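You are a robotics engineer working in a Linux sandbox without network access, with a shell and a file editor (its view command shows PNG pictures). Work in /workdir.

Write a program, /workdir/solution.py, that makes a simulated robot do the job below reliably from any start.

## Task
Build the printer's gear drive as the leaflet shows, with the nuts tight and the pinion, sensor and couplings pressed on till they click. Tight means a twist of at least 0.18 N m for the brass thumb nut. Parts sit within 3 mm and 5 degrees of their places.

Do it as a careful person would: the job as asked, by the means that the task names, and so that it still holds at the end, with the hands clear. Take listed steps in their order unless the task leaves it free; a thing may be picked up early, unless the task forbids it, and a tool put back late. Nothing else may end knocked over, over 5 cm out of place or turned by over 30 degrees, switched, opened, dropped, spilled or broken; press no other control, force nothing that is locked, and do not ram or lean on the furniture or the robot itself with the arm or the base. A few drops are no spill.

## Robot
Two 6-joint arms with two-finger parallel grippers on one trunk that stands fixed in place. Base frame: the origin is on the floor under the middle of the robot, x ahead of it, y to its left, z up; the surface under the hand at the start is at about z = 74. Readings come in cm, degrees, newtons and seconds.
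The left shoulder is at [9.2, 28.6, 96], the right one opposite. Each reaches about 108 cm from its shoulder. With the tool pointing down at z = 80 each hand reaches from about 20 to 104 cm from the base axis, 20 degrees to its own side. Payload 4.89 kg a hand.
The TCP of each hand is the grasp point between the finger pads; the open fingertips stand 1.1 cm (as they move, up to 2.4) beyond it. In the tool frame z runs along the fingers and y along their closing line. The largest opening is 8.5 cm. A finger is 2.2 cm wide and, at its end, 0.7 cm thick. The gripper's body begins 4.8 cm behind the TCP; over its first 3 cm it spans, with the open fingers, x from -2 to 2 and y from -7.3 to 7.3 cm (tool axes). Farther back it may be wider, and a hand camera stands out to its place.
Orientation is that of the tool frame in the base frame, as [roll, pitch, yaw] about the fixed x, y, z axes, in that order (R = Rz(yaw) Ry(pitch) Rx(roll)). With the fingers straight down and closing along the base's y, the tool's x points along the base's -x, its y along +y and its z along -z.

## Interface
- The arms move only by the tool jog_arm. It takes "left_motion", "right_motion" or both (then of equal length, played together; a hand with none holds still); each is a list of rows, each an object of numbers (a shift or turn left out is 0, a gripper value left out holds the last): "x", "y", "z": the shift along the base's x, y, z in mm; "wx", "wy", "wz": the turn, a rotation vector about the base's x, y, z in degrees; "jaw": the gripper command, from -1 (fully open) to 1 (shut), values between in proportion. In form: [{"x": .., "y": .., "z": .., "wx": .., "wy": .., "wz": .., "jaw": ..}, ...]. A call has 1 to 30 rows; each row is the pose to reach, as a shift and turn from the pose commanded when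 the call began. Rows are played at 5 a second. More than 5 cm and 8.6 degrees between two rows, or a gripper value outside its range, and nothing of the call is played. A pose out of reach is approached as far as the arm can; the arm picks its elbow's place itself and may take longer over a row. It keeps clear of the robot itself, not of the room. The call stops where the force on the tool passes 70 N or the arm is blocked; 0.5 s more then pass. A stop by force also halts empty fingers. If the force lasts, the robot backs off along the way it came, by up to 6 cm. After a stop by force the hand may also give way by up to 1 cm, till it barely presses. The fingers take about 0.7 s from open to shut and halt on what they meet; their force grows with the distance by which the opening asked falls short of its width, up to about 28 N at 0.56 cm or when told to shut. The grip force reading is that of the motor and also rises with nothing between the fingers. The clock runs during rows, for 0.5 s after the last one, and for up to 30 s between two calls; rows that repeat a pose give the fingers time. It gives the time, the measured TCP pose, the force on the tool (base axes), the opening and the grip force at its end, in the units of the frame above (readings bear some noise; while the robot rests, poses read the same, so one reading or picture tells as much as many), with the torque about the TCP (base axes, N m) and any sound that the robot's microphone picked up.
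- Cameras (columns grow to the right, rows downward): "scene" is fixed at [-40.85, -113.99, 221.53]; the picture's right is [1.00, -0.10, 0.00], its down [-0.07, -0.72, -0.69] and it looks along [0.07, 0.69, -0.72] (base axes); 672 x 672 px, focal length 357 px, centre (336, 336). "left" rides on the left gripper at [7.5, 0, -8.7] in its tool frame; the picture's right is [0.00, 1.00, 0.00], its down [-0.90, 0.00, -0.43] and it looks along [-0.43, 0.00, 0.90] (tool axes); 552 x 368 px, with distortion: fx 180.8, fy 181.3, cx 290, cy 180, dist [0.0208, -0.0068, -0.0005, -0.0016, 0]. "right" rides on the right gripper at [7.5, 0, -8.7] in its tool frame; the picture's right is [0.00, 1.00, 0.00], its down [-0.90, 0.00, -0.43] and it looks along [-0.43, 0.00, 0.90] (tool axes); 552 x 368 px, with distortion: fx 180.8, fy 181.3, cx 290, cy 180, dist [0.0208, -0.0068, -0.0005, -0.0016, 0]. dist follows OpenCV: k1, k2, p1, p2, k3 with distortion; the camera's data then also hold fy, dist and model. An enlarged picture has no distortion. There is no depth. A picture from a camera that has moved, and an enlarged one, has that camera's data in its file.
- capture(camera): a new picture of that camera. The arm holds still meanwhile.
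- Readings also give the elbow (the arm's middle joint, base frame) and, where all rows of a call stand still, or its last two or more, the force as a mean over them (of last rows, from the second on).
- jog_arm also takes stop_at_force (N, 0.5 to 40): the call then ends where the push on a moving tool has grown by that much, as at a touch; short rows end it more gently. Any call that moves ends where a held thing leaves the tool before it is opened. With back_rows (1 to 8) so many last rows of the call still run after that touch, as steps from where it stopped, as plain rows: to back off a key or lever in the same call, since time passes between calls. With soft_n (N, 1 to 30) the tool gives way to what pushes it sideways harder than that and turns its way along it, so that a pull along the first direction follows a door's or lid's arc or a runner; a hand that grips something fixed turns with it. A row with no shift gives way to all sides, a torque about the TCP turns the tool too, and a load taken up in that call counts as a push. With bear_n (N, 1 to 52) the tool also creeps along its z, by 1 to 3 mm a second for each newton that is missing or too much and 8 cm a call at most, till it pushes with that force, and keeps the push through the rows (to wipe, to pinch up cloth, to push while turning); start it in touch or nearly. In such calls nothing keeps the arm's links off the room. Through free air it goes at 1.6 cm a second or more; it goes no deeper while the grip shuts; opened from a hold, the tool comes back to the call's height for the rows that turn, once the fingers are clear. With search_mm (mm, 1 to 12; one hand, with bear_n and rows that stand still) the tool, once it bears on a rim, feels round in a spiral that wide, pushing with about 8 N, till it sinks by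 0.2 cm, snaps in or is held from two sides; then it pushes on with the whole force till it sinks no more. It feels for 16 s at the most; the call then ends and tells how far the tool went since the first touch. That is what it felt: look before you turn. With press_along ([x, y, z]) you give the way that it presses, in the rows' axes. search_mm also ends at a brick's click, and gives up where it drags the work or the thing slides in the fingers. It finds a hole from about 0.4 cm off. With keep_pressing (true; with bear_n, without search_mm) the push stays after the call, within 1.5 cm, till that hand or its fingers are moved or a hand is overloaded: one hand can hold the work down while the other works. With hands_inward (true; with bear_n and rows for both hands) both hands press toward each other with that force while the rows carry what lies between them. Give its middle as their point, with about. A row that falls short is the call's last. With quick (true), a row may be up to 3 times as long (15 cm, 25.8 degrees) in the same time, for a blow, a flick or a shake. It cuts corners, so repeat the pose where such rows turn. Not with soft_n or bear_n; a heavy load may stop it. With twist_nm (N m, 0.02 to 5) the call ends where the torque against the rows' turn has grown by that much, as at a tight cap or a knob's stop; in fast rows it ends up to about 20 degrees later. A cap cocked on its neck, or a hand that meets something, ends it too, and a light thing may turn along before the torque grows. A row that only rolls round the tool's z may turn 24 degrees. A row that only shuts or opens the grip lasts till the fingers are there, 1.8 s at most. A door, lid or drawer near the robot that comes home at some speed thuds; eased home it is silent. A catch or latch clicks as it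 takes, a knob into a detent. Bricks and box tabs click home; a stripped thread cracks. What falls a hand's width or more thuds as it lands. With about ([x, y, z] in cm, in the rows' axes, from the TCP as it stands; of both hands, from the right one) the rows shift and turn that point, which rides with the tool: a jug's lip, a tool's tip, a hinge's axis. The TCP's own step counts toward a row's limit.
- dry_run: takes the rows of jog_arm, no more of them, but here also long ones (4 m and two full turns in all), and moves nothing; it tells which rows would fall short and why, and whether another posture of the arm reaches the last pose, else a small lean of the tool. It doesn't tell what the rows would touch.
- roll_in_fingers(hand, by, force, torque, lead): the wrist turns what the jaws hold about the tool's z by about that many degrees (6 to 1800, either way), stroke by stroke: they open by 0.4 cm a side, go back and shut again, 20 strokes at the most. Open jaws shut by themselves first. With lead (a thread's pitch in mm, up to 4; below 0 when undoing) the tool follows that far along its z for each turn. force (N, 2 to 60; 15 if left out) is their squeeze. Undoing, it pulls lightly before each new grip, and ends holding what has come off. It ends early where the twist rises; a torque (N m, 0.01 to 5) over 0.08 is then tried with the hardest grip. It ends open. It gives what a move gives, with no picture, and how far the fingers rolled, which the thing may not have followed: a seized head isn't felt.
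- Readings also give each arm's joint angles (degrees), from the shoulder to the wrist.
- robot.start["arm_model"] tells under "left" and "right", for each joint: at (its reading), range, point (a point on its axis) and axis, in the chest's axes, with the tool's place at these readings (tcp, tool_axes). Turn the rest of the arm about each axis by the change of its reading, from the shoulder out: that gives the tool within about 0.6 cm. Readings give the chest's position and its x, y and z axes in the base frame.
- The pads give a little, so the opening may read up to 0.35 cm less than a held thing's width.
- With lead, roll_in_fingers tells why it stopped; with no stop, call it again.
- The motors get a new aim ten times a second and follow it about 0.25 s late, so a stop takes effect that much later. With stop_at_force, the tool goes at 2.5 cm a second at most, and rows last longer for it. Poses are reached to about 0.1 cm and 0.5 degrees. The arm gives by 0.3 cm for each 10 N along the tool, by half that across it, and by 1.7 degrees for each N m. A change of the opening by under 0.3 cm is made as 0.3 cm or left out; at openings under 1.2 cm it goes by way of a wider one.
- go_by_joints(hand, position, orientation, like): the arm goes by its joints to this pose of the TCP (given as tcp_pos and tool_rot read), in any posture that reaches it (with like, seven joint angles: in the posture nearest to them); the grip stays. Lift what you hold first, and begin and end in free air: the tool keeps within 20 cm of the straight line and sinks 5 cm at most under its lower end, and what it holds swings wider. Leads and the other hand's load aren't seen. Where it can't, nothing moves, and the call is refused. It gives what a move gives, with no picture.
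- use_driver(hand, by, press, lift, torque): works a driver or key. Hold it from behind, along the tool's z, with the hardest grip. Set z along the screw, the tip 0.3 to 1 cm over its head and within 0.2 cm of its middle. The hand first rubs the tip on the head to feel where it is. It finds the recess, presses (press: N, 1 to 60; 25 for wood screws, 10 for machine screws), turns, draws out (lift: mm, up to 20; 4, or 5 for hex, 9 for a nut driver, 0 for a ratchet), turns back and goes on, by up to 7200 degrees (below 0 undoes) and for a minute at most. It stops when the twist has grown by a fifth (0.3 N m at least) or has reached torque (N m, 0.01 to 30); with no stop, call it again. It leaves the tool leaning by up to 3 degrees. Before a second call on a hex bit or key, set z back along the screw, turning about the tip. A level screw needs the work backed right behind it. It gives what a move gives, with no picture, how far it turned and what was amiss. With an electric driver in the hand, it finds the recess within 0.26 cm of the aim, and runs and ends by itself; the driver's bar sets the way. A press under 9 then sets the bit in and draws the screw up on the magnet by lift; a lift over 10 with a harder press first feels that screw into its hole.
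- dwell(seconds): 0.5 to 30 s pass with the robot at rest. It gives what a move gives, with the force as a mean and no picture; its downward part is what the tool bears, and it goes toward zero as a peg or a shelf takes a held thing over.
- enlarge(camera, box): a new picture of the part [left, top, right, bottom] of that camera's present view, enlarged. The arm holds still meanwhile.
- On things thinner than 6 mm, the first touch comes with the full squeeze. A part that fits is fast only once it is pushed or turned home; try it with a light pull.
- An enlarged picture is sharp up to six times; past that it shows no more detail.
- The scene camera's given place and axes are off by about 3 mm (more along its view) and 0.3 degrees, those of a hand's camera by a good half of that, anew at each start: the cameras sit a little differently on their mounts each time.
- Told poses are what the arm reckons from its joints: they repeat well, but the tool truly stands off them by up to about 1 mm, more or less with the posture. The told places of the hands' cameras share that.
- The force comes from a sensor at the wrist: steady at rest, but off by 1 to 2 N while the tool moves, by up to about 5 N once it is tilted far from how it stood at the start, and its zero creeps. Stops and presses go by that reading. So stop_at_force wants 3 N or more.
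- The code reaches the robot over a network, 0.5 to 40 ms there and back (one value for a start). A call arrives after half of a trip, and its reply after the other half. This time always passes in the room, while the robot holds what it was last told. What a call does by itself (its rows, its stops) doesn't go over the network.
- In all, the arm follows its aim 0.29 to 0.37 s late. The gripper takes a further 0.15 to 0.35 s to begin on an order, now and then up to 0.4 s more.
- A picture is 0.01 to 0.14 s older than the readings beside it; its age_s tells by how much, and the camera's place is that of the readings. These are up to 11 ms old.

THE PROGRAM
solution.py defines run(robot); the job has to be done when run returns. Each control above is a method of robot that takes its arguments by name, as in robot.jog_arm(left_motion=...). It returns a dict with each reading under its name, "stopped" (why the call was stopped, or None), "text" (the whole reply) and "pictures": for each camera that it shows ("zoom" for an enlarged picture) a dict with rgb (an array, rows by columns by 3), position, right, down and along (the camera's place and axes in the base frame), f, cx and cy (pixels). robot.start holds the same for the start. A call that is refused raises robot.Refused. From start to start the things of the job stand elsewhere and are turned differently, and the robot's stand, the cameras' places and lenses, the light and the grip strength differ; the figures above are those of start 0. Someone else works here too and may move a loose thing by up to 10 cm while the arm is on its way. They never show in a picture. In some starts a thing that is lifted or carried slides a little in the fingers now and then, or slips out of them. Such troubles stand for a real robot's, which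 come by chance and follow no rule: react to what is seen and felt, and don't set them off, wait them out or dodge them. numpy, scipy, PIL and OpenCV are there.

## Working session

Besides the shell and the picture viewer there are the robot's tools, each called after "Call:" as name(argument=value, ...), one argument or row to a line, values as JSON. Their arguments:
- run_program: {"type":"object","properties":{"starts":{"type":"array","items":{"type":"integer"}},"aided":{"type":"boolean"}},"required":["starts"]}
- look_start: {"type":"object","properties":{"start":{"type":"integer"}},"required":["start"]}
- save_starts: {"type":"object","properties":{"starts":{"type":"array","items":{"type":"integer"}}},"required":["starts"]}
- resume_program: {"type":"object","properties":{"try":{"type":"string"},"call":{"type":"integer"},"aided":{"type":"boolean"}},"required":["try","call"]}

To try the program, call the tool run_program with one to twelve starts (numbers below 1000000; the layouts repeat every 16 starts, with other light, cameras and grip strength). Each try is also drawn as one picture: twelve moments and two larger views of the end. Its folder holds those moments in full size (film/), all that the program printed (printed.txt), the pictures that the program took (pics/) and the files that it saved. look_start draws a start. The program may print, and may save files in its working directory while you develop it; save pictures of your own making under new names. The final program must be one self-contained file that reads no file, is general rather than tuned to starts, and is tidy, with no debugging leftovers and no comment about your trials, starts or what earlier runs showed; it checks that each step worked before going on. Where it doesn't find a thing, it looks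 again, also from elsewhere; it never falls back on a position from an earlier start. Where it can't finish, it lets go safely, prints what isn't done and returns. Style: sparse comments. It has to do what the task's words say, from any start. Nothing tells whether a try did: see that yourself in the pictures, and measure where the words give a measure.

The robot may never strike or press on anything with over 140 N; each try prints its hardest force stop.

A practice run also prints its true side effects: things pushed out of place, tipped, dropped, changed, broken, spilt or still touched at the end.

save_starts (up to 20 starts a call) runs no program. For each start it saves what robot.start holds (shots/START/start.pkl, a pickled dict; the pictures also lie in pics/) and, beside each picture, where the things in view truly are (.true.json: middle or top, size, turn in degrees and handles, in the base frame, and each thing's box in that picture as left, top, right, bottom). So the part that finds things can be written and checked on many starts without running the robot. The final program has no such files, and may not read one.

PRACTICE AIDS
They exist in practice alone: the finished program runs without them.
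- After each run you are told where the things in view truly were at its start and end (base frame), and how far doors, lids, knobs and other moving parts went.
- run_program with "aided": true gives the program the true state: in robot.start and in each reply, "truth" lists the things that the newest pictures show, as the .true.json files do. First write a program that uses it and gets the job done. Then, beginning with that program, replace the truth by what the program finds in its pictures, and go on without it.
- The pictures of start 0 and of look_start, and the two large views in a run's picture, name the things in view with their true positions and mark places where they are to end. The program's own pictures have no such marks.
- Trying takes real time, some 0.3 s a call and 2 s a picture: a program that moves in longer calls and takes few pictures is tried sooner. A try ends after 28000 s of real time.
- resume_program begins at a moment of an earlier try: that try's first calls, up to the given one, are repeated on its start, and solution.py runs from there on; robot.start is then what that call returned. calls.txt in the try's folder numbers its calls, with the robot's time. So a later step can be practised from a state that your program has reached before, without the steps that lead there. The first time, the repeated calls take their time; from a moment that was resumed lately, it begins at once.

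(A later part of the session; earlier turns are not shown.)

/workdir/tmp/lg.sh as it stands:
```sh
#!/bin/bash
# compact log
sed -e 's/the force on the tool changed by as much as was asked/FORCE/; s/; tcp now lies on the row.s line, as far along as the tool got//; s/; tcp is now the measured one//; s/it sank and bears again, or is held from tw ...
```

Call:
run_program(
  starts=[62,65,68,70,74,75,76,77,78,79,80,81],
)

```text
start 62: the program ran to its end; ended at 2046 s after 702 calls; force stops 0; side effects: none; picture: runs/020_start62/film.png
truly, at the start (base frame, cm): main gear middle [81.4, 23.2, 75.9], turned -90.0 degrees; bridge gear middle [75.0, 33.9, 75.9], turned 12.0 degrees; step gear middle [88.5, 9.9, 75.9], turned 177.0 degrees; drum gear middle [73.0, 14.4, 75.9], turned -90.0 degrees; idler gear middle [78.9, 14.8, 75.9], turned 88.0 degrees; reduction gear middle [93.5, 25.2, 75.9], turned 144.0 degrees; relay gear middle [89.9, 16.0, 76.0], turned 9.0 degrees; fuser gear middle [99.0, 7.5, 75.3], turned -164.0 degrees; clutch gear middle [70.2, 24.7, 75.9], turned 0.0 degrees; gear cover middle [89.0, -33.3, 76.5], turned 94.0 degrees; spacer sleeve middle [77.9, -35.9, 76.0], turned 114.0 degrees; spacer sleeve middle [79.2, -23.5, 76.0], turned -11.0 degrees; spacer sleeve middle [76.1, -32.5, 76.0], turned 114.0 degrees; brass thumb nut middle [71.6, -25.0, 75.3], turned -90.0 degrees; brass thumb nut middle [71.6, -30.8, 75.3], turned -90.0 degrees; brass thumb nut middle [63.7, -36.8, 74.7], turned -98.0 degrees
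truly, at the end (base frame, cm): main gear middle [80.2, -8.4, 78.3], turned -54.0 degrees; bridge gear middle [78.8, -11.2, 78.3], turned -7.0 degrees; step gear middle [81.7, -13.3, 78.3], turned 140.0 degrees; drum gear middle [85.3, -10.4, 78.3], turned -52.0 degrees; idler gear middle [78.2, -3.7, 78.3], turned 48.0 degrees; reduction gear middle [82.2, -2.3, 78.3], turned -161.0 degrees; relay gear middle [80.9, 0.6, 78.3], turned -79.0 degrees; fuser gear middle [84.3, 1.2, 78.3], turned -18.0 degrees; clutch gear middle [77.6, 1.5, 78.3], turned -15.0 degrees; gear cover middle [81.5, -6.4, 80.9], turned -90.0 degrees; spacer sleeve middle [81.7, 4.3, 78.4], turned 172.0 degrees; spacer sleeve middle [77.0, -16.5, 78.4], turned 19.0 degrees; spacer sleeve middle [85.9, -16.5, 78.4], turned 124.0 degrees; brass thumb nut middle [81.6, 4.3, 80.8], turned -120.0 degrees; brass thumb nut middle [85.9, -16.5, 80.8], turned -78.0 degrees; brass thumb nut middle [77.1, -16.5, 80.8], turned -112.0 degrees
sensor for tab: it slipped out of the fingers
pinion for pinion: it slipped out of the fingers
idler for idler: it slipped out of the fingers
main for main: it slipped out of the fingers
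drum for drum: it slipped out of the fingers
step for step: it slipped out of the fingers
bridge for bridge: it slipped out of the fingers
reduction for reduction: it slipped out of the fingers
reduction for reduction: it isn't where it was seen
clutch for clutch: it slipped out of the fingers
fuser for fuser: it slipped out of the fingers
relay for relay: it slipped out of the fingers

start 65: the program ran to its end; ended at 2262 s after 769 calls; force stops 0; side effects: none; picture: runs/020_start65/film.png
truly, at the start (base frame, cm): main gear middle [77.9, 23.7, 75.9], turned -62.0 degrees; bridge gear middle [69.3, 32.7, 75.9], turned -118.0 degrees; step gear middle [92.6, 13.8, 75.9], turned -110.0 degrees; drum gear middle [73.0, 14.4, 75.9], turned -90.0 degrees; idler gear middle [76.2, 34.7, 75.9], turned -177.0 degrees; reduction gear middle [90.6, 29.0, 75.9], turned 64.0 degrees; relay gear middle [81.4, 14.4, 75.9], turned -90.0 degrees; fuser gear middle [81.7, 37.4, 75.3], turned 7.0 degrees; clutch gear middle [71.5, 25.5, 75.9], turned 127.0 degrees; gear cover middle [89.1, -39.5, 76.5], turned -91.0 degrees; spacer sleeve middle [76.1, -39.6, 76.0], turned -68.0 degrees; spacer sleeve middle [73.1, -44.8, 76.0], turned 152.0 degrees; spacer sleeve middle [78.2, -29.6, 76.0], turned 108.0 degrees; brass thumb nut middle [71.6, -25.0, 75.3], turned -90.0 degrees; brass thumb nut middle [71.6, -30.8, 75.3], turned -90.0 degrees; brass thumb nut middle [61.4, -36.4, 74.7], turned 119.0 degrees
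truly, at the end (base frame, cm): main gear middle [80.4, -8.4, 78.3], turned -77.0 degrees; bridge gear middle [79.0, -11.3, 78.3], turned 180.0 degrees; step gear middle [82.0, -13.3, 78.3], turned -142.0 degrees; drum gear middle [85.5, -10.4, 78.3], turned -57.0 degrees; idler gear middle [78.4, -3.8, 78.3], turned 153.0 degrees; reduction gear middle [82.4, -2.3, 78.3], turned 3.0 degrees; relay gear middle [81.1, 0.6, 78.3], turned -145.0 degrees; fuser gear middle [84.5, 1.2, 78.3], turned 9.0 degrees; clutch gear middle [77.8, 1.5, 78.3], turned 127.0 degrees; gear cover middle [81.7, -6.4, 80.9], turned -90.0 degrees; spacer sleeve middle [86.1, -16.5, 78.4], turned -123.0 degrees; spacer sleeve middle [77.3, -16.5, 78.4], turned 129.0 degrees; spacer sleeve middle [81.9, 4.2, 78.4], turned 153.0 degrees; brass thumb nut middle [81.9, 4.3, 80.8], turned -73.0 degrees; brass thumb nut middle [77.3, -16.5, 80.8], turned -8.0 degrees; brass thumb nut middle [86.1, -16.6, 80.8], turned 74.0 degrees
idler for idler: it isn't where it was seen
sleeve for left stud: it slipped out of the fingers
sleeve for left stud: it can't be gripped as it lies
sleeve for left stud: it can't be gripped as it lies
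sleeve for left stud: it can't be gripped as it lies
sleeve for back stud: it slipped out of the fingers
sleeve for front stud: it slipped out of the fingers
sleeve for front stud: it isn't where it was seen
sleeve for front stud: it isn't where it was seen
sleeve for front stud: it isn't where it was seen
sleeve for front stud: it isn't where it was seen
cover for studs: it slipped out of the fingers
nut for left stud: it slipped out of the fingers
nut for back stud: it slipped out of the fingers
nut for front stud: it slipped out of the fingers
coupling for fuser: it slipped out of the fingers
coupling for drum: it slipped out of the fingers
coupling for drum: it isn't where it was seen
coupling for drum: it isn't where it was seen
coupling for drum: it isn't where it was seen
coupling for drum: it isn't where it was seen

start 68: the program ran to its end; ended at 1438 s after 470 calls; force stops 0; side effects: none; picture: runs/020_start68/film.png
truly, at the start (base frame, cm): main gear middle [81.4, 33.2, 75.9], turned -90.0 degrees; bridge gear middle [70.5, 41.3, 75.9], turned 93.0 degrees; step gear middle [90.6, 26.8, 75.9], turned 69.0 degrees; drum gear middle [73.0, 24.4, 75.9], turned -90.0 degrees; idler gear middle [87.6, 39.4, 75.9], turned 118.0 degrees; reduction gear middle [89.8, 33.2, 75.9], turned -90.0 degrees; relay gear middle [78.6, 44.2, 75.9], turned 176.0 degrees; fuser gear middle [90.9, 46.4, 75.9], turned -1.0 degrees; clutch gear middle [74.7, 33.5, 75.9], turned 83.0 degrees; gear cover middle [88.5, -25.8, 76.5], turned 99.0 degrees; spacer sleeve middle [75.3, -16.6, 76.0], turned -54.0 degrees; spacer sleeve middle [77.7, -41.5, 74.6], turned -175.0 degrees; spacer sleeve middle [76.3, -21.4, 76.0], turned -59.0 degrees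; brass thumb nut middle [71.6, -15.0, 75.3], turned -90.0 degrees; brass thumb nut middle [71.6, -20.8, 75.3], turned -90.0 degrees; brass thumb nut middle [60.6, -22.0, 74.7], turned -83.0 degrees
truly, at the end (base frame, cm): main gear middle [80.5, 1.7, 78.3], turned -87.0 degrees; bridge gear middle [79.2, -1.2, 78.3], turned 143.0 degrees; step gear middle [82.1, -3.3, 78.3], turned 99.0 degrees; drum gear middle [85.7, -0.3, 78.3], turned -86.0 degrees; idler gear middle [78.5, 6.3, 78.3], turned 11.0 degrees; reduction gear middle [82.4, 7.7, 78.3], turned -150.0 degrees; relay gear middle [81.1, 10.6, 78.3], turned 145.0 degrees; fuser gear middle [84.5, 11.2, 78.3], turned -79.0 degrees; clutch gear middle [77.8, 11.5, 78.3], turned 84.0 degrees; gear cover middle [81.9, 3.8, 80.9], turned -90.0 degrees; spacer sleeve middle [86.3, -6.4, 78.4], turned -24.0 degrees; spacer sleeve middle [77.5, -6.5, 78.4], turned -143.0 degrees; spacer sleeve middle [81.9, 14.3, 78.4], turned -9.0 degrees; brass thumb nut middle [81.9, 14.3, 80.8], turned -150.0 degrees; brass thumb nut middle [86.3, -6.5, 80.8], turned -104.0 degrees; brass thumb nut middle [77.5, -6.5, 80.8], turned -84.0 degrees
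sleeve for left stud: it isn't where it was seen
sleeve for left stud: it isn't where it was seen

start 70: the program ran to its end; ended at 1457 s after 448 calls; force stops 0; side effects: none; picture: runs/020_start70/film.png
truly, at the start (base frame, cm): main gear middle [81.8, 39.3, 75.9], turned -51.0 degrees; bridge gear middle [72.3, 37.9, 75.9], turned -173.0 degrees; step gear middle [89.8, 47.4, 75.8], turned -150.0 degrees; drum gear middle [93.2, 25.6, 75.9], turned -1.0 degrees; idler gear middle [93.6, 39.8, 75.9], turned 28.0 degrees; reduction gear middle [71.4, 47.7, 75.7], turned -101.0 degrees; relay gear middle [81.4, 24.4, 75.9], turned -90.0 degrees; fuser gear middle [78.3, 46.6, 75.9], turned 104.0 degrees; clutch gear middle [71.9, 30.7, 75.9], turned -139.0 degrees; gear cover middle [87.4, -25.8, 76.5], turned -90.0 degrees; spacer sleeve middle [76.2, -18.7, 76.0], turned -5.0 degrees; spacer sleeve middle [75.7, -25.8, 76.0], turned 166.0 degrees; brass thumb nut middle [71.6, -15.0, 75.3], turned -90.0 degrees; brass thumb nut middle [60.1, -19.0, 74.7], turned -129.0 degrees; brass thumb nut middle [58.0, -29.3, 74.7], turned -76.0 degrees; drive coupling middle [63.7, -30.9, 74.7], turned 102.0 degrees
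truly, at the end (base frame, cm): main gear middle [80.2, 1.6, 78.3], turned -49.0 degrees; bridge gear middle [78.9, -1.3, 78.3], turned -128.0 degrees; step gear middle [81.8, -3.4, 78.3], turned 147.0 degrees; drum gear middle [85.3, -0.4, 78.3], turned -42.0 degrees; idler gear middle [78.3, 6.3, 78.3], turned -79.0 degrees; reduction gear middle [82.2, 7.7, 78.3], turned -130.0 degrees; relay gear middle [80.9, 10.6, 78.3], turned -103.0 degrees; fuser gear middle [84.4, 11.2, 78.3], turned 89.0 degrees; clutch gear middle [77.6, 11.5, 78.3], turned -138.0 degrees; gear cover middle [81.7, 3.7, 80.9], turned -91.0 degrees; spacer sleeve middle [85.9, -6.5, 78.4], turned 27.0 degrees; spacer sleeve middle [81.7, 14.2, 78.4], turned -141.0 degrees; spacer sleeve middle [77.1, -6.5, 78.4], turned -17.0 degrees; brass thumb nut middle [77.1, -6.5, 80.8], turned -76.0 degrees; brass thumb nut middle [81.7, 14.3, 80.8], turned -161.0 degrees; brass thumb nut middle [85.9, -6.6, 80.8], turned -62.0 degrees
nut for left stud: it isn't where it was seen

start 74: the program ran to its end; ended at 2444 s after 864 calls; force stops 0; side effects: none; picture: runs/020_start74/film.png
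truly, at the start (base frame, cm): main gear middle [86.4, 23.2, 75.9], turned -90.0 degrees; bridge gear middle [75.9, 36.0, 75.9], turned -162.0 degrees; step gear middle [95.4, 18.9, 75.9], turned -173.0 degrees; drum gear middle [78.0, 14.4, 75.9], turned -90.0 degrees; idler gear middle [99.4, 28.7, 75.8], turned 48.0 degrees; reduction gear middle [88.7, 33.8, 75.9], turned -179.0 degrees; relay gear middle [88.1, 15.8, 76.0], turned 44.0 degrees; fuser gear middle [82.3, 38.0, 75.3], turned 161.0 degrees; clutch gear middle [80.8, 29.1, 75.9], turned 26.0 degrees; gear cover middle [92.4, -35.8, 76.5], turned -90.0 degrees; spacer sleeve middle [80.8, -30.2, 76.0], turned 114.0 degrees; spacer sleeve middle [79.5, -35.2, 76.0], turned -177.0 degrees; spacer sleeve middle [88.1, -50.0, 75.4], turned 102.0 degrees; brass thumb nut middle [76.6, -25.0, 75.3], turned -90.0 degrees; brass thumb nut middle [62.5, -27.1, 74.7], turned 92.0 degrees; brass thumb nut middle [67.2, -36.6, 74.7], turned -112.0 degrees
truly, at the end (base frame, cm): main gear middle [85.1, -8.4, 78.3], turned 7.0 degrees; bridge gear middle [83.7, -11.3, 78.3], turned -5.0 degrees; step gear middle [86.6, -13.4, 78.3], turned 14.0 degrees; drum gear middle [90.2, -10.5, 78.3], turned -96.0 degrees; idler gear middle [83.2, -3.8, 78.3], turned 63.0 degrees; reduction gear middle [87.2, -2.4, 78.3], turned 77.0 degrees; relay gear middle [85.8, 0.5, 78.3], turned 54.0 degrees; fuser gear middle [89.3, 1.1, 78.3], turned -123.0 degrees; clutch gear middle [82.6, 1.5, 78.3], turned 10.0 degrees; gear cover middle [86.5, -6.4, 80.9], turned -91.0 degrees; spacer sleeve middle [86.7, 4.2, 78.4], turned 148.0 degrees; spacer sleeve middle [90.7, -16.6, 78.4], turned -53.0 degrees; spacer sleeve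 middle [81.9, -16.5, 78.4], turned 124.0 degrees; brass thumb nut middle [81.9, -16.5, 80.8], turned 30.0 degrees; brass thumb nut middle [86.7, 4.2, 80.8], turned 112.0 degrees; brass thumb nut middle [90.7, -16.7, 80.8], turned -119.0 degrees
sensor for tab: it slipped out of the fingers
sensor for tab: it isn't where it was seen
pinion for pinion: it slipped out of the fingers
pinion for pinion: it slipped out of the fingers
idler for idler: it slipped out of the fingers
main for main: it slipped out of the fingers
drum for drum: it slipped out of the fingers
step for step: it slipped out of the fingers
step for step: it isn't where it was seen
bridge for bridge: it slipped out of the fingers
reduction for reduction: it slipped out of the fingers
clutch for clutch: it slipped out of the fingers
fuser for fuser: it slipped out of the fingers
relay for relay: it slipped out of the fingers
sleeve for left stud: it slipped out of the fingers
sleeve for back stud: it slipped out of the fingers
sleeve for front stud: it slipped out of the fingers
cover for studs: it slipped out of the fingers
nut for left stud: it slipped out of the fingers
nut for back stud: it slipped out of the fingers
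nut for front stud: it slipped out of the fingers
coupling for fuser: it slipped out of the fingers
coupling for drum: it slipped out of the fingers

start 75: the program ran to its end; ended at 1671 s after 619 calls; force stops 0; side effects: none; picture: runs/020_start75/film.png
truly, at the start (base frame, cm): main gear middle [93.2, 46.4, 75.9], turned -84.0 degrees; bridge gear middle [69.0, 46.7, 75.9], turned 163.0 degrees; step gear middle [82.9, 34.8, 75.9], turned -9.0 degrees; drum gear middle [73.0, 29.4, 75.9], turned -90.0 degrees; idler gear middle [86.7, 47.6, 75.9], turned -79.0 degrees; reduction gear middle [89.8, 38.2, 75.9], turned -90.0 degrees; relay gear middle [81.6, 26.8, 75.9], turned 119.0 degrees; fuser gear middle [87.8, 29.5, 75.9], turned 171.0 degrees; clutch gear middle [75.6, 40.7, 75.9], turned 16.0 degrees; gear cover middle [87.4, -20.8, 76.5], turned -90.0 degrees; spacer sleeve middle [77.2, -10.0, 76.0], turned -90.0 degrees; spacer sleeve middle [77.2, -14.6, 76.0], turned -90.0 degrees; spacer sleeve middle [81.2, -6.3, 75.4], turned -175.0 degrees; brass thumb nut middle [71.6, -10.0, 75.3], turned -90.0 degrees; brass thumb nut middle [71.6, -15.8, 75.3], turned -90.0 degrees; brass thumb nut middle [61.3, -19.7, 74.7], turned -158.0 degrees
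truly, at the end (base frame, cm): main gear middle [80.4, 6.6, 78.3], turned -69.0 degrees; bridge gear middle [79.0, 3.8, 78.3], turned -86.0 degrees; step gear middle [81.9, 1.6, 78.3], turned -45.0 degrees; drum gear middle [85.5, 4.5, 78.3], turned -88.0 degrees; idler gear middle [78.5, 11.3, 78.3], turned 175.0 degrees; reduction gear middle [82.5, 12.6, 78.3], turned -108.0 degrees; relay gear middle [81.2, 15.5, 78.3], turned 116.0 degrees; fuser gear middle [84.6, 16.1, 78.3], turned 99.0 degrees; clutch gear middle [77.9, 16.5, 78.3], turned -5.0 degrees; gear cover middle [88.2, -20.6, 76.5], turned -93.0 degrees; spacer sleeve middle [80.0, -4.8, 74.6], turned 53.0 degrees; spacer sleeve middle [81.9, 19.2, 78.4], turned 10.0 degrees; spacer sleeve middle [86.0, -1.6, 78.4], turned 127.0 degrees; brass thumb nut middle [73.0, -9.1, 75.3], turned -92.0 degrees; brass thumb nut middle [72.7, -14.8, 75.3], turned -92.0 degrees; brass thumb nut middle [61.3, -19.7, 74.7], turned -158.0 degrees
step for step: it slipped out of the fingers
bridge for bridge: it slipped out of the fingers
reduction for reduction: it slipped out of the fingers
clutch for clutch: it slipped out of the fingers
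fuser for fuser: it slipped out of the fingers
fuser for fuser: the grip missed
fuser for fuser: it is caught on something
fuser for fuser: it slipped out of the fingers
relay for relay: it slipped out of the fingers
sleeve for left stud: it slipped out of the fingers
sleeve for back stud: it slipped out of the fingers
sleeve for front stud: it isn't where it was seen
sleeve for front stud: the place can't be reached
sleeve for front stud: it can't be gripped as it lies
sleeve for front stud: it can't be gripped as it lies
sleeve for front stud: it isn't where it was seen
sleeve for front stud: it can't be gripped as it lies
sleeve for front stud: it can't be gripped as it lies
sleeve for front stud: it can't be gripped as it lies
sleeve for front stud: it can't be gripped as it lies
Stopped: the sleeve couldn't be fitted. Not done: sleeve (front stud), cover (studs), nut (left stud), nut (back stud), nut (front stud), coupling (fuser), coupling (drum)

start 76: the program ran to its end; ended at 2220 s after 748 calls; force stops 0; side effects: none; picture: runs/020_start76/film.png
truly, at the start (base frame, cm): main gear middle [86.1, 34.4, 75.9], turned 171.0 degrees; bridge gear middle [78.0, 37.0, 75.9], turned -90.0 degrees; step gear middle [93.0, 34.4, 75.9], turned -93.0 degrees; drum gear middle [78.0, 19.4, 75.9], turned -90.0 degrees; idler gear middle [100.1, 38.3, 75.7], turned 174.0 degrees; reduction gear middle [93.8, 41.4, 75.9], turned 103.0 degrees; relay gear middle [89.0, 26.3, 75.9], turned 37.0 degrees; fuser gear middle [85.2, 45.2, 75.3], turned -162.0 degrees; clutch gear middle [80.2, 26.7, 75.9], turned -10.0 degrees; gear cover middle [92.4, -30.8, 76.5], turned -90.0 degrees; spacer sleeve middle [79.0, -32.2, 76.0], turned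 90.0 degrees; spacer sleeve middle [83.1, -27.8, 76.0], turned -127.0 degrees; spacer sleeve middle [89.9, -14.9, 74.6], turned 6.0 degrees; brass thumb nut middle [82.3, -17.9, 75.3], turned 77.0 degrees; brass thumb nut middle [76.6, -25.8, 75.3], turned -90.0 degrees; brass thumb nut middle [61.3, -36.7, 74.7], turned -114.0 degrees
truly, at the end (base frame, cm): main gear middle [85.4, -3.3, 78.3], turned 142.0 degrees; bridge gear middle [84.0, -6.2, 78.3], turned -151.0 degrees; step gear middle [86.9, -8.2, 78.3], turned -169.0 degrees; drum gear middle [90.5, -5.3, 78.3], turned -102.0 degrees; idler gear middle [83.4, 1.3, 78.3], turned 114.0 degrees; reduction gear middle [87.3, 2.8, 78.3], turned 100.0 degrees; relay gear middle [86.0, 5.7, 78.3], turned -51.0 degrees; fuser gear middle [89.4, 6.3, 78.3], turned -136.0 degrees; clutch gear middle [82.7, 6.5, 78.3], turned -38.0 degrees; gear cover middle [86.6, -1.3, 80.9], turned -90.0 degrees; spacer sleeve middle [86.7, 9.4, 78.4], turned 157.0 degrees; spacer sleeve middle [91.2, -11.4, 78.4], turned -131.0 degrees; spacer sleeve middle [82.3, -11.4, 78.4], turned 81.0 degrees; brass thumb nut middle [91.1, -11.4, 80.8], turned 19.0 degrees; brass thumb nut middle [86.7, 9.4, 80.8], turned -73.0 degrees; brass thumb nut middle [82.3, -11.4, 80.8], turned 38.0 degrees
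main for main: the grip missed
main for main: it isn't where it was seen
sleeve for left stud: it slipped out of the fingers
sleeve for left stud: the place can't be reached
sleeve for left stud: it can't be gripped as it lies
sleeve for back stud: it slipped out of the fingers
sleeve for front stud: it slipped out of the fingers
cover for studs: it slipped out of the fingers
nut for left stud: it slipped out of the fingers
nut for back stud: it slipped out of the fingers
nut for front stud: it slipped out of the fingers
coupling for fuser: it slipped out of the fingers
coupling for drum: it isn't where it was seen
coupling for drum: it slipped out of the fingers

start 77: the program ran to its end; ended at 2049 s after 691 calls; force stops 0; side effects: none; picture: runs/020_start77/film.png
truly, at the start (base frame, cm): main gear middle [81.4, 28.2, 75.9], turned -90.0 degrees; bridge gear middle [71.1, 38.9, 75.9], turned 13.0 degrees; step gear middle [87.7, 14.9, 75.9], turned -8.0 degrees; drum gear middle [73.0, 19.4, 75.9], turned -90.0 degrees; idler gear middle [88.7, 43.0, 75.6], turned -107.0 degrees; reduction gear middle [92.8, 27.3, 75.9], turned -104.0 degrees; relay gear middle [81.4, 19.4, 75.9], turned -90.0 degrees; fuser gear middle [86.2, 33.9, 75.9], turned 105.0 degrees; clutch gear middle [74.9, 28.8, 75.9], turned 20.0 degrees; gear cover middle [87.4, -30.8, 76.5], turned -90.0 degrees; spacer sleeve middle [76.6, -22.7, 76.0], turned -171.0 degrees; spacer sleeve middle [75.5, -26.0, 76.0], turned 146.0 degrees; spacer sleeve middle [74.2, -35.2, 76.0], turned 136.0 degrees; brass thumb nut middle [71.6, -20.0, 75.3], turned -90.0 degrees; brass thumb nut middle [71.6, -25.8, 75.3], turned -90.0 degrees; brass thumb nut middle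 [71.1, -43.1, 75.3], turned -39.0 degrees
truly, at the end (base frame, cm): main gear middle [80.4, -3.3, 78.3], turned -140.0 degrees; bridge gear middle [79.1, -6.3, 78.3], turned -78.0 degrees; step gear middle [82.0, -8.3, 78.3], turned -68.0 degrees; drum gear middle [85.6, -5.4, 78.3], turned -95.0 degrees; idler gear middle [78.4, 1.3, 78.3], turned 144.0 degrees; reduction gear middle [82.4, 2.7, 78.3], turned -169.0 degrees; relay gear middle [81.1, 5.6, 78.3], turned -140.0 degrees; fuser gear middle [84.5, 6.2, 78.3], turned 48.0 degrees; clutch gear middle [77.8, 6.5, 78.3], turned -11.0 degrees; gear cover middle [81.8, -1.3, 80.9], turned -90.0 degrees; spacer sleeve middle [86.2, -11.5, 78.4], turned -173.0 degrees; spacer sleeve middle [81.9, 9.3, 78.4], turned -170.0 degrees; spacer sleeve middle [77.3, -11.5, 78.4], turned 115.0 degrees; brass thumb nut middle [81.8, 9.3, 80.8], turned -77.0 degrees; brass thumb nut middle [77.3, -11.5, 80.8], turned 27.0 degrees; brass thumb nut middle [86.1, -11.5, 80.8], turned -4.0 degrees
pinion for pinion: the grip missed
cover for studs: it slipped out of the fingers
cover for studs: it isn't where it was seen
nut for left stud: it slipped out of the fingers
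nut for back stud: it slipped out of the fingers
nut for front stud: it slipped out of the fingers
coupling for fuser: it slipped out of the fingers
coupling for drum: it slipped out of the fingers

start 78: the program ran to its end; ended at 1601 s after 505 calls; force stops 0; side effects: none; picture: runs/020_start78/film.png
truly, at the start (base frame, cm): main gear middle [81.4, 23.2, 75.9], turned -90.0 degrees; bridge gear middle [75.0, 33.9, 75.9], turned 12.0 degrees; step gear middle [88.5, 9.9, 75.9], turned 176.0 degrees; drum gear middle [73.0, 14.4, 75.9], turned -90.0 degrees; idler gear middle [78.9, 14.8, 75.9], turned 88.0 degrees; reduction gear middle [93.5, 25.2, 75.9], turned 144.0 degrees; relay gear middle [89.9, 15.9, 76.0], turned 9.0 degrees; fuser gear middle [99.0, 7.5, 75.3], turned -164.0 degrees; clutch gear middle [70.2, 24.7, 75.9], turned 0.0 degrees; gear cover middle [89.0, -33.3, 76.5], turned 94.0 degrees; spacer sleeve middle [77.9, -35.9, 76.0], turned 114.0 degrees; spacer sleeve middle [79.2, -23.5, 76.0], turned -11.0 degrees; spacer sleeve middle [76.1, -32.5, 76.0], turned 114.0 degrees; brass thumb nut middle [71.6, -25.0, 75.3], turned -90.0 degrees; brass thumb nut middle [71.6, -30.8, 75.3], turned -90.0 degrees; brass thumb nut middle [63.6, -36.8, 74.7], turned -98.0 degrees
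truly, at the end (base frame, cm): main gear middle [80.4, -8.3, 78.3], turned -102.0 degrees; bridge gear middle [79.1, -11.2, 78.3], turned -48.0 degrees; step gear middle [82.0, -13.3, 78.3], turned 120.0 degrees; drum gear middle [85.5, -10.3, 78.3], turned -56.0 degrees; idler gear middle [78.4, -3.7, 78.3], turned 53.0 degrees; reduction gear middle [82.3, -2.2, 78.3], turned 87.0 degrees; relay gear middle [80.9, 0.7, 78.3], turned -52.0 degrees; fuser gear middle [84.4, 1.3, 78.3], turned 8.0 degrees; clutch gear middle [77.6, 1.5, 78.3], turned 4.0 degrees; gear cover middle [81.7, -6.2, 80.9], turned -89.0 degrees; spacer sleeve middle [86.2, -16.4, 78.4], turned 116.0 degrees; spacer sleeve middle [81.6, 4.4, 78.4], turned 64.0 degrees; spacer sleeve middle [77.4, -16.4, 78.4], turned 116.0 degrees; brass thumb nut middle [86.2, -16.4, 80.8], turned -92.0 degrees; brass thumb nut middle [81.6, 4.4, 80.8], turned -105.0 degrees; brass thumb nut middle [77.4, -16.4, 80.8], turned -116.0 degrees
Looking round: the frame wasn't found
sensor for tab: it slipped out of the fingers
pinion for pinion: it isn't where it was seen

start 79: the program ran to its end; ended at 1787 s after 553 calls; force stops 0; side effects: none; picture: runs/020_start79/film.png
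truly, at the start (base frame, cm): main gear middle [81.4, 28.2, 75.9], turned -90.0 degrees; bridge gear middle [72.1, 33.8, 75.9], turned 15.0 degrees; step gear middle [87.6, 17.3, 75.9], turned -159.0 degrees; drum gear middle [73.0, 19.4, 75.9], turned -90.0 degrees; idler gear middle [94.7, 39.9, 75.8], turned -120.0 degrees; reduction gear middle [94.5, 28.0, 75.8], turned -168.0 degrees; relay gear middle [68.2, 42.1, 75.3], turned 76.0 degrees; fuser gear middle [84.9, 41.4, 75.9], turned 155.0 degrees; clutch gear middle [70.6, 28.1, 75.9], turned -163.0 degrees; gear cover middle [87.4, -30.8, 76.5], turned -90.0 degrees; spacer sleeve middle [85.1, -16.4, 75.4], turned -169.0 degrees; spacer sleeve middle [78.8, -28.5, 76.0], turned 14.0 degrees; spacer sleeve middle [79.0, -42.5, 76.0], turned -70.0 degrees; brass thumb nut middle [71.6, -20.0, 75.3], turned -90.0 degrees; brass thumb nut middle [71.6, -25.8, 75.3], turned -90.0 degrees; brass thumb nut middle [57.2, -32.8, 74.7], turned -141.0 degrees
truly, at the end (base frame, cm): main gear middle [80.1, -3.4, 78.3], turned -136.0 degrees; bridge gear middle [78.8, -6.4, 78.3], turned -74.0 degrees; step gear middle [81.7, -8.4, 78.3], turned 142.0 degrees; drum gear middle [85.3, -5.4, 78.3], turned -104.0 degrees; idler gear middle [78.1, 1.2, 78.3], turned -180.0 degrees; reduction gear middle [82.0, 2.7, 78.3], turned 178.0 degrees; relay gear middle [80.7, 5.5, 78.3], turned 32.0 degrees; fuser gear middle [84.1, 6.1, 78.3], turned 127.0 degrees; clutch gear middle [77.4, 6.4, 78.3], turned 167.0 degrees; gear cover middle [81.4, -1.4, 80.9], turned -90.0 degrees; spacer sleeve middle [77.1, -11.6, 78.4], turned 146.0 degrees; spacer sleeve middle [81.4, 9.3, 78.4], turned 79.0 degrees; spacer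 sleeve middle [85.9, -11.5, 78.4], turned -69.0 degrees; brass thumb nut middle [81.4, 9.2, 80.8], turned -98.0 degrees; brass thumb nut middle [77.1, -11.6, 80.8], turned -94.0 degrees; brass thumb nut middle [85.9, -11.5, 80.8], turned -159.0 degrees
pinion for pinion: it slipped out of the fingers
coupling for drum: it didn't click

start 80: the program ran to its end; ended at 1543 s after 502 calls; force stops 0; side effects: none; picture: runs/020_start80/film.png
truly, at the start (base frame, cm): main gear middle [80.0, 35.3, 75.9], turned 99.0 degrees; bridge gear middle [71.4, 44.9, 75.9], turned -163.0 degrees; step gear middle [82.3, 25.7, 75.9], turned 82.0 degrees; drum gear middle [73.0, 29.4, 75.9], turned -90.0 degrees; idler gear middle [69.8, 53.0, 75.6], turned 83.0 degrees; reduction gear middle [90.1, 42.0, 75.9], turned -93.0 degrees; relay gear middle [91.3, 51.3, 75.9], turned 54.0 degrees; fuser gear middle [84.7, 44.9, 75.9], turned 8.0 degrees; clutch gear middle [73.0, 38.2, 75.9], turned -90.0 degrees; gear cover middle [87.4, -20.8, 76.5], turned -90.0 degrees; spacer sleeve middle [76.7, -28.4, 76.0], turned 38.0 degrees; spacer sleeve middle [77.5, -11.8, 76.0], turned 71.0 degrees; spacer sleeve middle [75.2, -20.8, 76.0], turned -127.0 degrees; brass thumb nut middle [71.6, -10.0, 75.3], turned -90.0 degrees; brass thumb nut middle [51.7, -11.7, 74.7], turned 169.0 degrees; brass thumb nut middle [57.7, -24.2, 74.7], turned 70.0 degrees
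truly, at the end (base frame, cm): main gear middle [80.4, 6.7, 78.3], turned 84.0 degrees; bridge gear middle [79.0, 3.8, 78.3], turned -132.0 degrees; step gear middle [82.0, 1.7, 78.3], turned 81.0 degrees; drum gear middle [85.5, 4.6, 78.3], turned -86.0 degrees; idler gear middle [78.4, 11.3, 78.3], turned -8.0 degrees; reduction gear middle [82.3, 12.7, 78.3], turned -155.0 degrees; relay gear middle [81.0, 15.6, 78.3], turned -39.0 degrees; fuser gear middle [84.4, 16.2, 78.3], turned 6.0 degrees; clutch gear middle [77.7, 16.5, 78.3], turned -87.0 degrees; gear cover middle [81.8, 8.7, 80.9], turned -90.0 degrees; spacer sleeve middle [77.3, -1.5, 78.4], turned 52.0 degrees; spacer sleeve middle [86.1, -1.5, 78.4], turned 35.0 degrees; spacer sleeve middle [81.7, 19.3, 78.4], turned -38.0 degrees; brass thumb nut middle [86.1, -1.5, 80.8], turned -145.0 degrees; brass thumb nut middle [81.7, 19.3, 80.8], turned -175.0 degrees; brass thumb nut middle [77.3, -1.5, 80.8], turned 72.0 degrees
sleeve for front stud: it isn't where it was seen
coupling for fuser: it isn't where it was seen

start 81: the program ran to its end; ended at 1416 s after 462 calls; force stops 0; side effects: none; picture: runs/020_start81/film.png
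truly, at the start (base frame, cm): main gear middle [77.9, 23.7, 75.9], turned -62.0 degrees; bridge gear middle [69.3, 32.7, 75.9], turned -118.0 degrees; step gear middle [92.6, 13.8, 75.9], turned -109.0 degrees; drum gear middle [73.0, 14.4, 75.9], turned -90.0 degrees; idler gear middle [76.2, 34.7, 75.9], turned -177.0 degrees; reduction gear middle [90.6, 29.0, 75.9], turned 65.0 degrees; relay gear middle [81.4, 14.4, 75.9], turned -90.0 degrees; fuser gear middle [81.7, 37.4, 75.3], turned 7.0 degrees; clutch gear middle [71.5, 25.5, 75.9], turned 127.0 degrees; gear cover middle [89.1, -39.5, 76.5], turned -91.0 degrees; spacer sleeve middle [76.1, -39.6, 76.0], turned -67.0 degrees; spacer sleeve middle [73.1, -44.8, 76.0], turned 152.0 degrees; spacer sleeve middle [78.2, -29.6, 76.0], turned 108.0 degrees; brass thumb nut middle [71.6, -25.0, 75.3], turned -90.0 degrees; brass thumb nut middle [71.6, -30.8, 75.3], turned -90.0 degrees; brass thumb nut middle [61.4, -36.4, 74.7], turned 119.0 degrees
truly, at the end (base frame, cm): main gear middle [80.4, -8.4, 78.3], turned -85.0 degrees; bridge gear middle [79.0, -11.2, 78.3], turned 176.0 degrees; step gear middle [81.9, -13.3, 78.3], turned -142.0 degrees; drum gear middle [85.5, -10.4, 78.3], turned -56.0 degrees; idler gear middle [78.4, -3.7, 78.3], turned 138.0 degrees; reduction gear middle [82.4, -2.3, 78.3], turned 4.0 degrees; relay gear middle [81.1, 0.6, 78.3], turned -139.0 degrees; fuser gear middle [84.6, 1.2, 78.3], turned 8.0 degrees; clutch gear middle [77.8, 1.5, 78.3], turned 127.0 degrees; gear cover middle [81.8, -6.2, 80.9], turned -91.0 degrees; spacer sleeve middle [81.9, 4.3, 78.4], turned 5.0 degrees; spacer sleeve middle [86.1, -16.5, 78.4], turned 171.0 degrees; spacer sleeve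 middle [77.3, -16.4, 78.4], turned 108.0 degrees; brass thumb nut middle [86.0, -16.6, 80.8], turned -95.0 degrees; brass thumb nut middle [81.9, 4.3, 80.8], turned -95.0 degrees; brass thumb nut middle [77.2, -16.4, 80.8], turned 114.0 degrees
nut for left stud: it slipped out of the fingers
```

```bash
cd /workdir; grep -l "hardest press" runs/020_*/log.txt; echo "### 78"; tmp/lg.sh 020_start78 | head -12 | cut -c1-170; echo "### 79"; tmp/lg.sh 020_start79 | sed -n '/== coupling drum/,$p' | grep -v "plan (" | cut -c1-200 | head -60; echo "### 77"; tmp/lg.sh 020_start77 | grep -B9 -A8 "grip missed" | cut -c1-170
```

```text
### 78
[18 24s] find_frame 0.2 [62.0, 60.55, 77.0]
[18 24s] find_frame 0.0 None
[36 50s] find_frame 0.72 [81.74, -6.32, 77.0]
[36 50s] find_frame 0.73 [81.84, -6.04, 77.0]
[45 69s] left {'stop_at_force': 3} [76.08, -1.09, 79.38] F [0.9, -0.7, 1.3] Tz 0.02 w 0.0 FORCE
[56 91s] right {'stop_at_force': 3} [76.13, -1.26, 79.41] F [1.1, 0.0, 1.2] Tz 0.0 w 0.0 FORCE
[59 112s] frame [81.88, -6.31] 0.12 sc 0.79
[59 112s] prepared [81.88, -6.31, 77.0] [[0.0, 0.0, 0.02], [0.01, -0.07, -0.01]] missing []
[59 112s] == sensor tab
[59 112s] plan ('right', 'stand', 'cost 8.48 w 2.6 tilt 29 lean 60 tip [0.31, 0.0, 1.91]')
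[61 116s] examine 1 sensor [75.46, -49.28, 74.81] tilt 95 sc 0.73
[61 116s] plan ('right', 'stand', 'cost 8.59 w 2.6 tilt 35 lean 60 tip [0.31, 0.0, 1.91]')
### 79
[450 1469s] == coupling drum
[452 1473s] examine 1 coupling [52.6, -38.07, 74.85] tilt 0 sc 0.96
[454 1475s] examine 2 coupling [52.64, -38.07, 74.85] tilt 0 sc 0.84
[456 1479s] right {'stop_at_force': 6} [52.62, -38.08, 76.73] F [1.0, -1.3, -1.0] Tz 0.02 w 2.79 
[458 1483s] right {'stop_at_force': 10} [52.64, -38.05, 80.69] F [1.1, -1.2, -1.4] Tz -0.02 w 1.77 
[460 1489s] load w 1.77 [0.0, 0.0, 0.0] [0.0, 0.0, 0.0]
[460 1489s] frame [81.44, -1.34] 0.3 sc 0.52
[462 1509s] right SEARCH [85.52, -5.63, 83.34] F [2.6, 1.4, 5.5] Tz 0.0 w 1.44 went [0.29, -0.16, 0.01]
[463 1510s] right {'bear_n': 14} [85.52, -5.64, 83.33] F [-0.4, 1.2, 13.9] Tz 0.0 w 1.44 
[464 1512s] right {'bear_n': 19} [85.51, -5.63, 83.32] F [-1.3, 0.3, 18.7] Tz 0.01 w 1.44 
[465 1514s] right {'bear_n': 25} [85.5, -5.63, 83.31] F [0.2, 1.8, 25.5] Tz 0.01 w 1.44 
[467 1518s] released [4.06, -4.26, 3.62] tilt 1
[470 1523s] right {'bear_n': 8} [85.31, -5.39, 83.75] F [1.7, -0.9, 3.2] Tz 0.01 w 0.0 
[471 1524s] right {'bear_n': 18} [85.37, -5.36, 83.45] F [-0.8, -0.9, 17.4] Tz 0.0 w 0.0 
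[472 1526s] right {'bear_n': 26} [85.36, -5.36, 83.45] F [-2.9, -1.9, 26.2] Tz 0.01 w 0.0 
[473 1528s] right {'bear_n': 34} [85.36, -5.36, 83.44] F [-4.8, -2.9, 34.8] Tz 0.01 w 0.0 
[474 1530s] right {'bear_n': 40} [85.36, -5.36, 83.44] F [-5.9, -3.3, 40.2] Tz 0.02 w 0.0 
[475 1531s] !! push_home it didn't click
[477 1534s] frame [81.39, -1.33] 0.32 sc 0.67
[477 1534s] review ['coupling [82.86, -5.6, 80.96] tilt 89 sc 0.76']
[477 1534s] found coupling [82.86, -5.6, 80.96] tilt 89 sc 0.76 missing 0
[479 1558s] examine 1 coupling [82.9, -5.57, 81.0] tilt 90 sc 0.73
[481 1573s] examine 2 coupling [82.88, -5.56, 81.0] tilt 90 sc 0.79
[483 1589s] right {'stop_at_force': 6} [83.0, -5.99, 83.28] F [0.6, -1.2, -0.6] Tz 0.03 w 2.79 
[485 1593s] right {'stop_at_force': 10} [82.96, -6.0, 87.26] F [1.5, -0.9, -1.6] Tz 0.04 w 1.77 
[487 1597s] load w 1.77 [-0.02, -0.01, -0.04] [-0.0, -0.4, 0.0]
[489 1600s] right {'stop_at_force': 3} [65.59, 0.35, 77.21] F [1.6, -1.2, -0.1] Tz 0.01 w 1.77 FORCE
[491 1603s] released [-15.37, 1.38, -2.02] tilt 90
[491 1603s] found coupling [65.42, 0.56, 74.99] tilt 90 sc 0.60 missing 0
[494 1618s] examine 1 coupling [65.55, 0.48, 74.82] tilt 93 sc 0.73
[497 1630s] examine 1 coupling [65.56, 0.5, 74.9] tilt 90 sc 0.68
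[499 1637s] examine 2 coupling [65.52, 0.54, 74.99] tilt 86 sc 0.77
[502 1651s] examine 1 coupling [65.57, 0.49, 74.92] tilt 93 sc 0.73
[505 1665s] examine 2 coupling [65.5, 0.56, 74.94] tilt 86 sc 0.77
[507 1672s] examine 2 coupling [65.52, 0.53, 74.9] tilt 90 sc 0.73
[510 1684s] right {'stop_at_force': 6} [65.47, 0.07, 77.12] F [1.5, -0.2, -0.6] Tz 0.03 w 2.76 
[512 1688s] right {'stop_at_force': 10} [65.44, 0.06, 81.18] F [0.8, -0.5, -1.5] Tz 0.02 w 1.77 
[514 1690s] load w 1.77 [-0.03, -0.02, -0.06] [0.0, -2.5, -0.4]
[516 1693s] right {'stop_at_force': 3} [65.48, 0.42, 77.13] F [1.0, -0.4, -0.1] Tz 0.0 w 1.77 FORCE
[518 1697s] released [-15.41, 1.41, -2.08] tilt 90
[518 1697s] found coupling [65.37, 0.59, 74.92] tilt 90 sc 0.60 missing 0
[521 1711s] examine 1 coupling [65.43, 0.6, 74.88] tilt 92 sc 0.80
[523 1718s] examine 2 coupling [65.4, 0.6, 74.89] tilt 90 sc 0.81
[525 1724s] left {'stop_at_force': 6} [64.22, 1.79, 76.76] F [0.9, -0.8, 0.1] Tz -0.02 w 2.79 
[527 1728s] left {'stop_at_force': 10} [64.19, 1.78, 80.68] F [1.1, -1.1, -1.0] Tz -0.02 w 1.77 
[529 1733s] load w 1.77 [-0.04, 0.0, -0.1] [-0.1, 0.7, -0.1]
[531 1736s] left {'stop_at_force': 3} [65.54, -1.73, 76.6] F [-1.5, -1.1, -1.4] Tz -0.1 w 1.77 FORCE
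[533 1740s] released [-15.39, 1.39, -2.87] tilt 0
[533 1740s] found coupling [66.0, -0.03, 74.99] tilt 0 sc 0.60 missing 0
[536 1749s] examine 1 coupling [66.02, 0.03, 74.85] tilt 0 sc 0.97
[538 1752s] examine 2 coupling [66.05, 0.01, 74.85] tilt 0 sc 0.86
[540 1756s] right {'stop_at_force': 6} [66.08, -0.06, 76.67] F [0.2, -0.7, 0.4] Tz 0.02 w 2.76 
[542 1760s] right {'stop_at_force': 10} [66.07, -0.07, 80.66] F [0.6, -1.6, -0.8] Tz -0.01 w 1.8 
[544 1764s] load w 1.8 [-0.01, -0.01, -0.01] [-0.0, 0.4, 0.0]
[544 1764s] frame [81.43, -1.32] 0.3 sc 0.53
[546 1773s] right SEARCH [85.26, -5.36, 83.34] F [0.0, -1.2, 0.7] Tz 0.02 w 1.8 went [0.0, 0.03, -0.23] | SANK
[547 1775s] right {'bear_n': 14} [85.27, -5.36, 83.23] F [-1.8, -2.7, 13.8] Tz 0.01 w 1.8 
[548 1776s] right {'bear_n': 19} [85.27, -5.38, 82.74] F [-2.4, -3.3, 17.4] Tz 0.02 w 1.8 heard: snap
[550 1780s] released [3.85, -4.09, 3.06] tilt 0
[552 1782s] frame [81.41, -1.32] 0.3 sc 0.65
### 77
[79 168s] examine 2 pinion [82.98, -45.95, 74.75] tilt 96 sc 0.74
[79 168s] plan ('right', 'lay', 'cost 14.40 w 2.2 tilt 8 lean 90 tip [0.0, -0.0, 1.1]')
[82 179s] examine 2 pinion [83.04, -45.98, 74.74] tilt 90 sc 0.61
[82 179s] plan ('right', 'stand', 'cost 11.85 w 1.2 tilt 39 lean 52 tip [0.31, 0.0, 1.38]')
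[85 196s] examine 2 pinion [83.0, -45.93, 74.75] tilt 95 sc 0.74
[85 196s] plan ('right', 'lay', 'cost 14.43 w 2.2 tilt 10 lean 90 tip [0.0, -0.0, 1.1]')
[88 208s] examine 2 pinion [83.03, -45.97, 74.73] tilt 90 sc 0.62
[88 208s] plan ('right', 'stand', 'cost 11.90 w 1.2 tilt 39 lean 52 tip [0.31, 0.0, 1.38]')
[92 222s] right {'stop_at_force': 6} [83.76, -47.73, 76.92] F [0.5, 0.2, 0.5] Tz 0.05 w 2.2 
[95 226s] !! pick the grip missed
[97 231s] frame [81.91, -1.27] 0.22 sc 0.76
[97 231s] review []
[97 231s] found pinion [83.03, -45.97, 74.73] tilt 90 sc 0.62 missing 0
[97 231s] plan ('right', 'lay', 'cost 10.04 w 1.2 tilt 8 lean 90 tip [0.15, 0.0, 2.1]')
[99 236s] examine 1 pinion [81.77, -45.74, 74.76] tilt 97 sc 0.70
[99 236s] plan ('right', 'lay', 'cost 10.55 w 1.5 tilt 9 lean 90 tip [0.14, 0.0, 0.3]')
[101 239s] examine 2 pinion [81.79, -45.7, 74.72] tilt 96 sc 0.72
[101 239s] plan ('right', 'lay', 'cost 10.75 w 1.5 tilt 8 lean 90 tip [0.14, 0.0, 0.3]')
```

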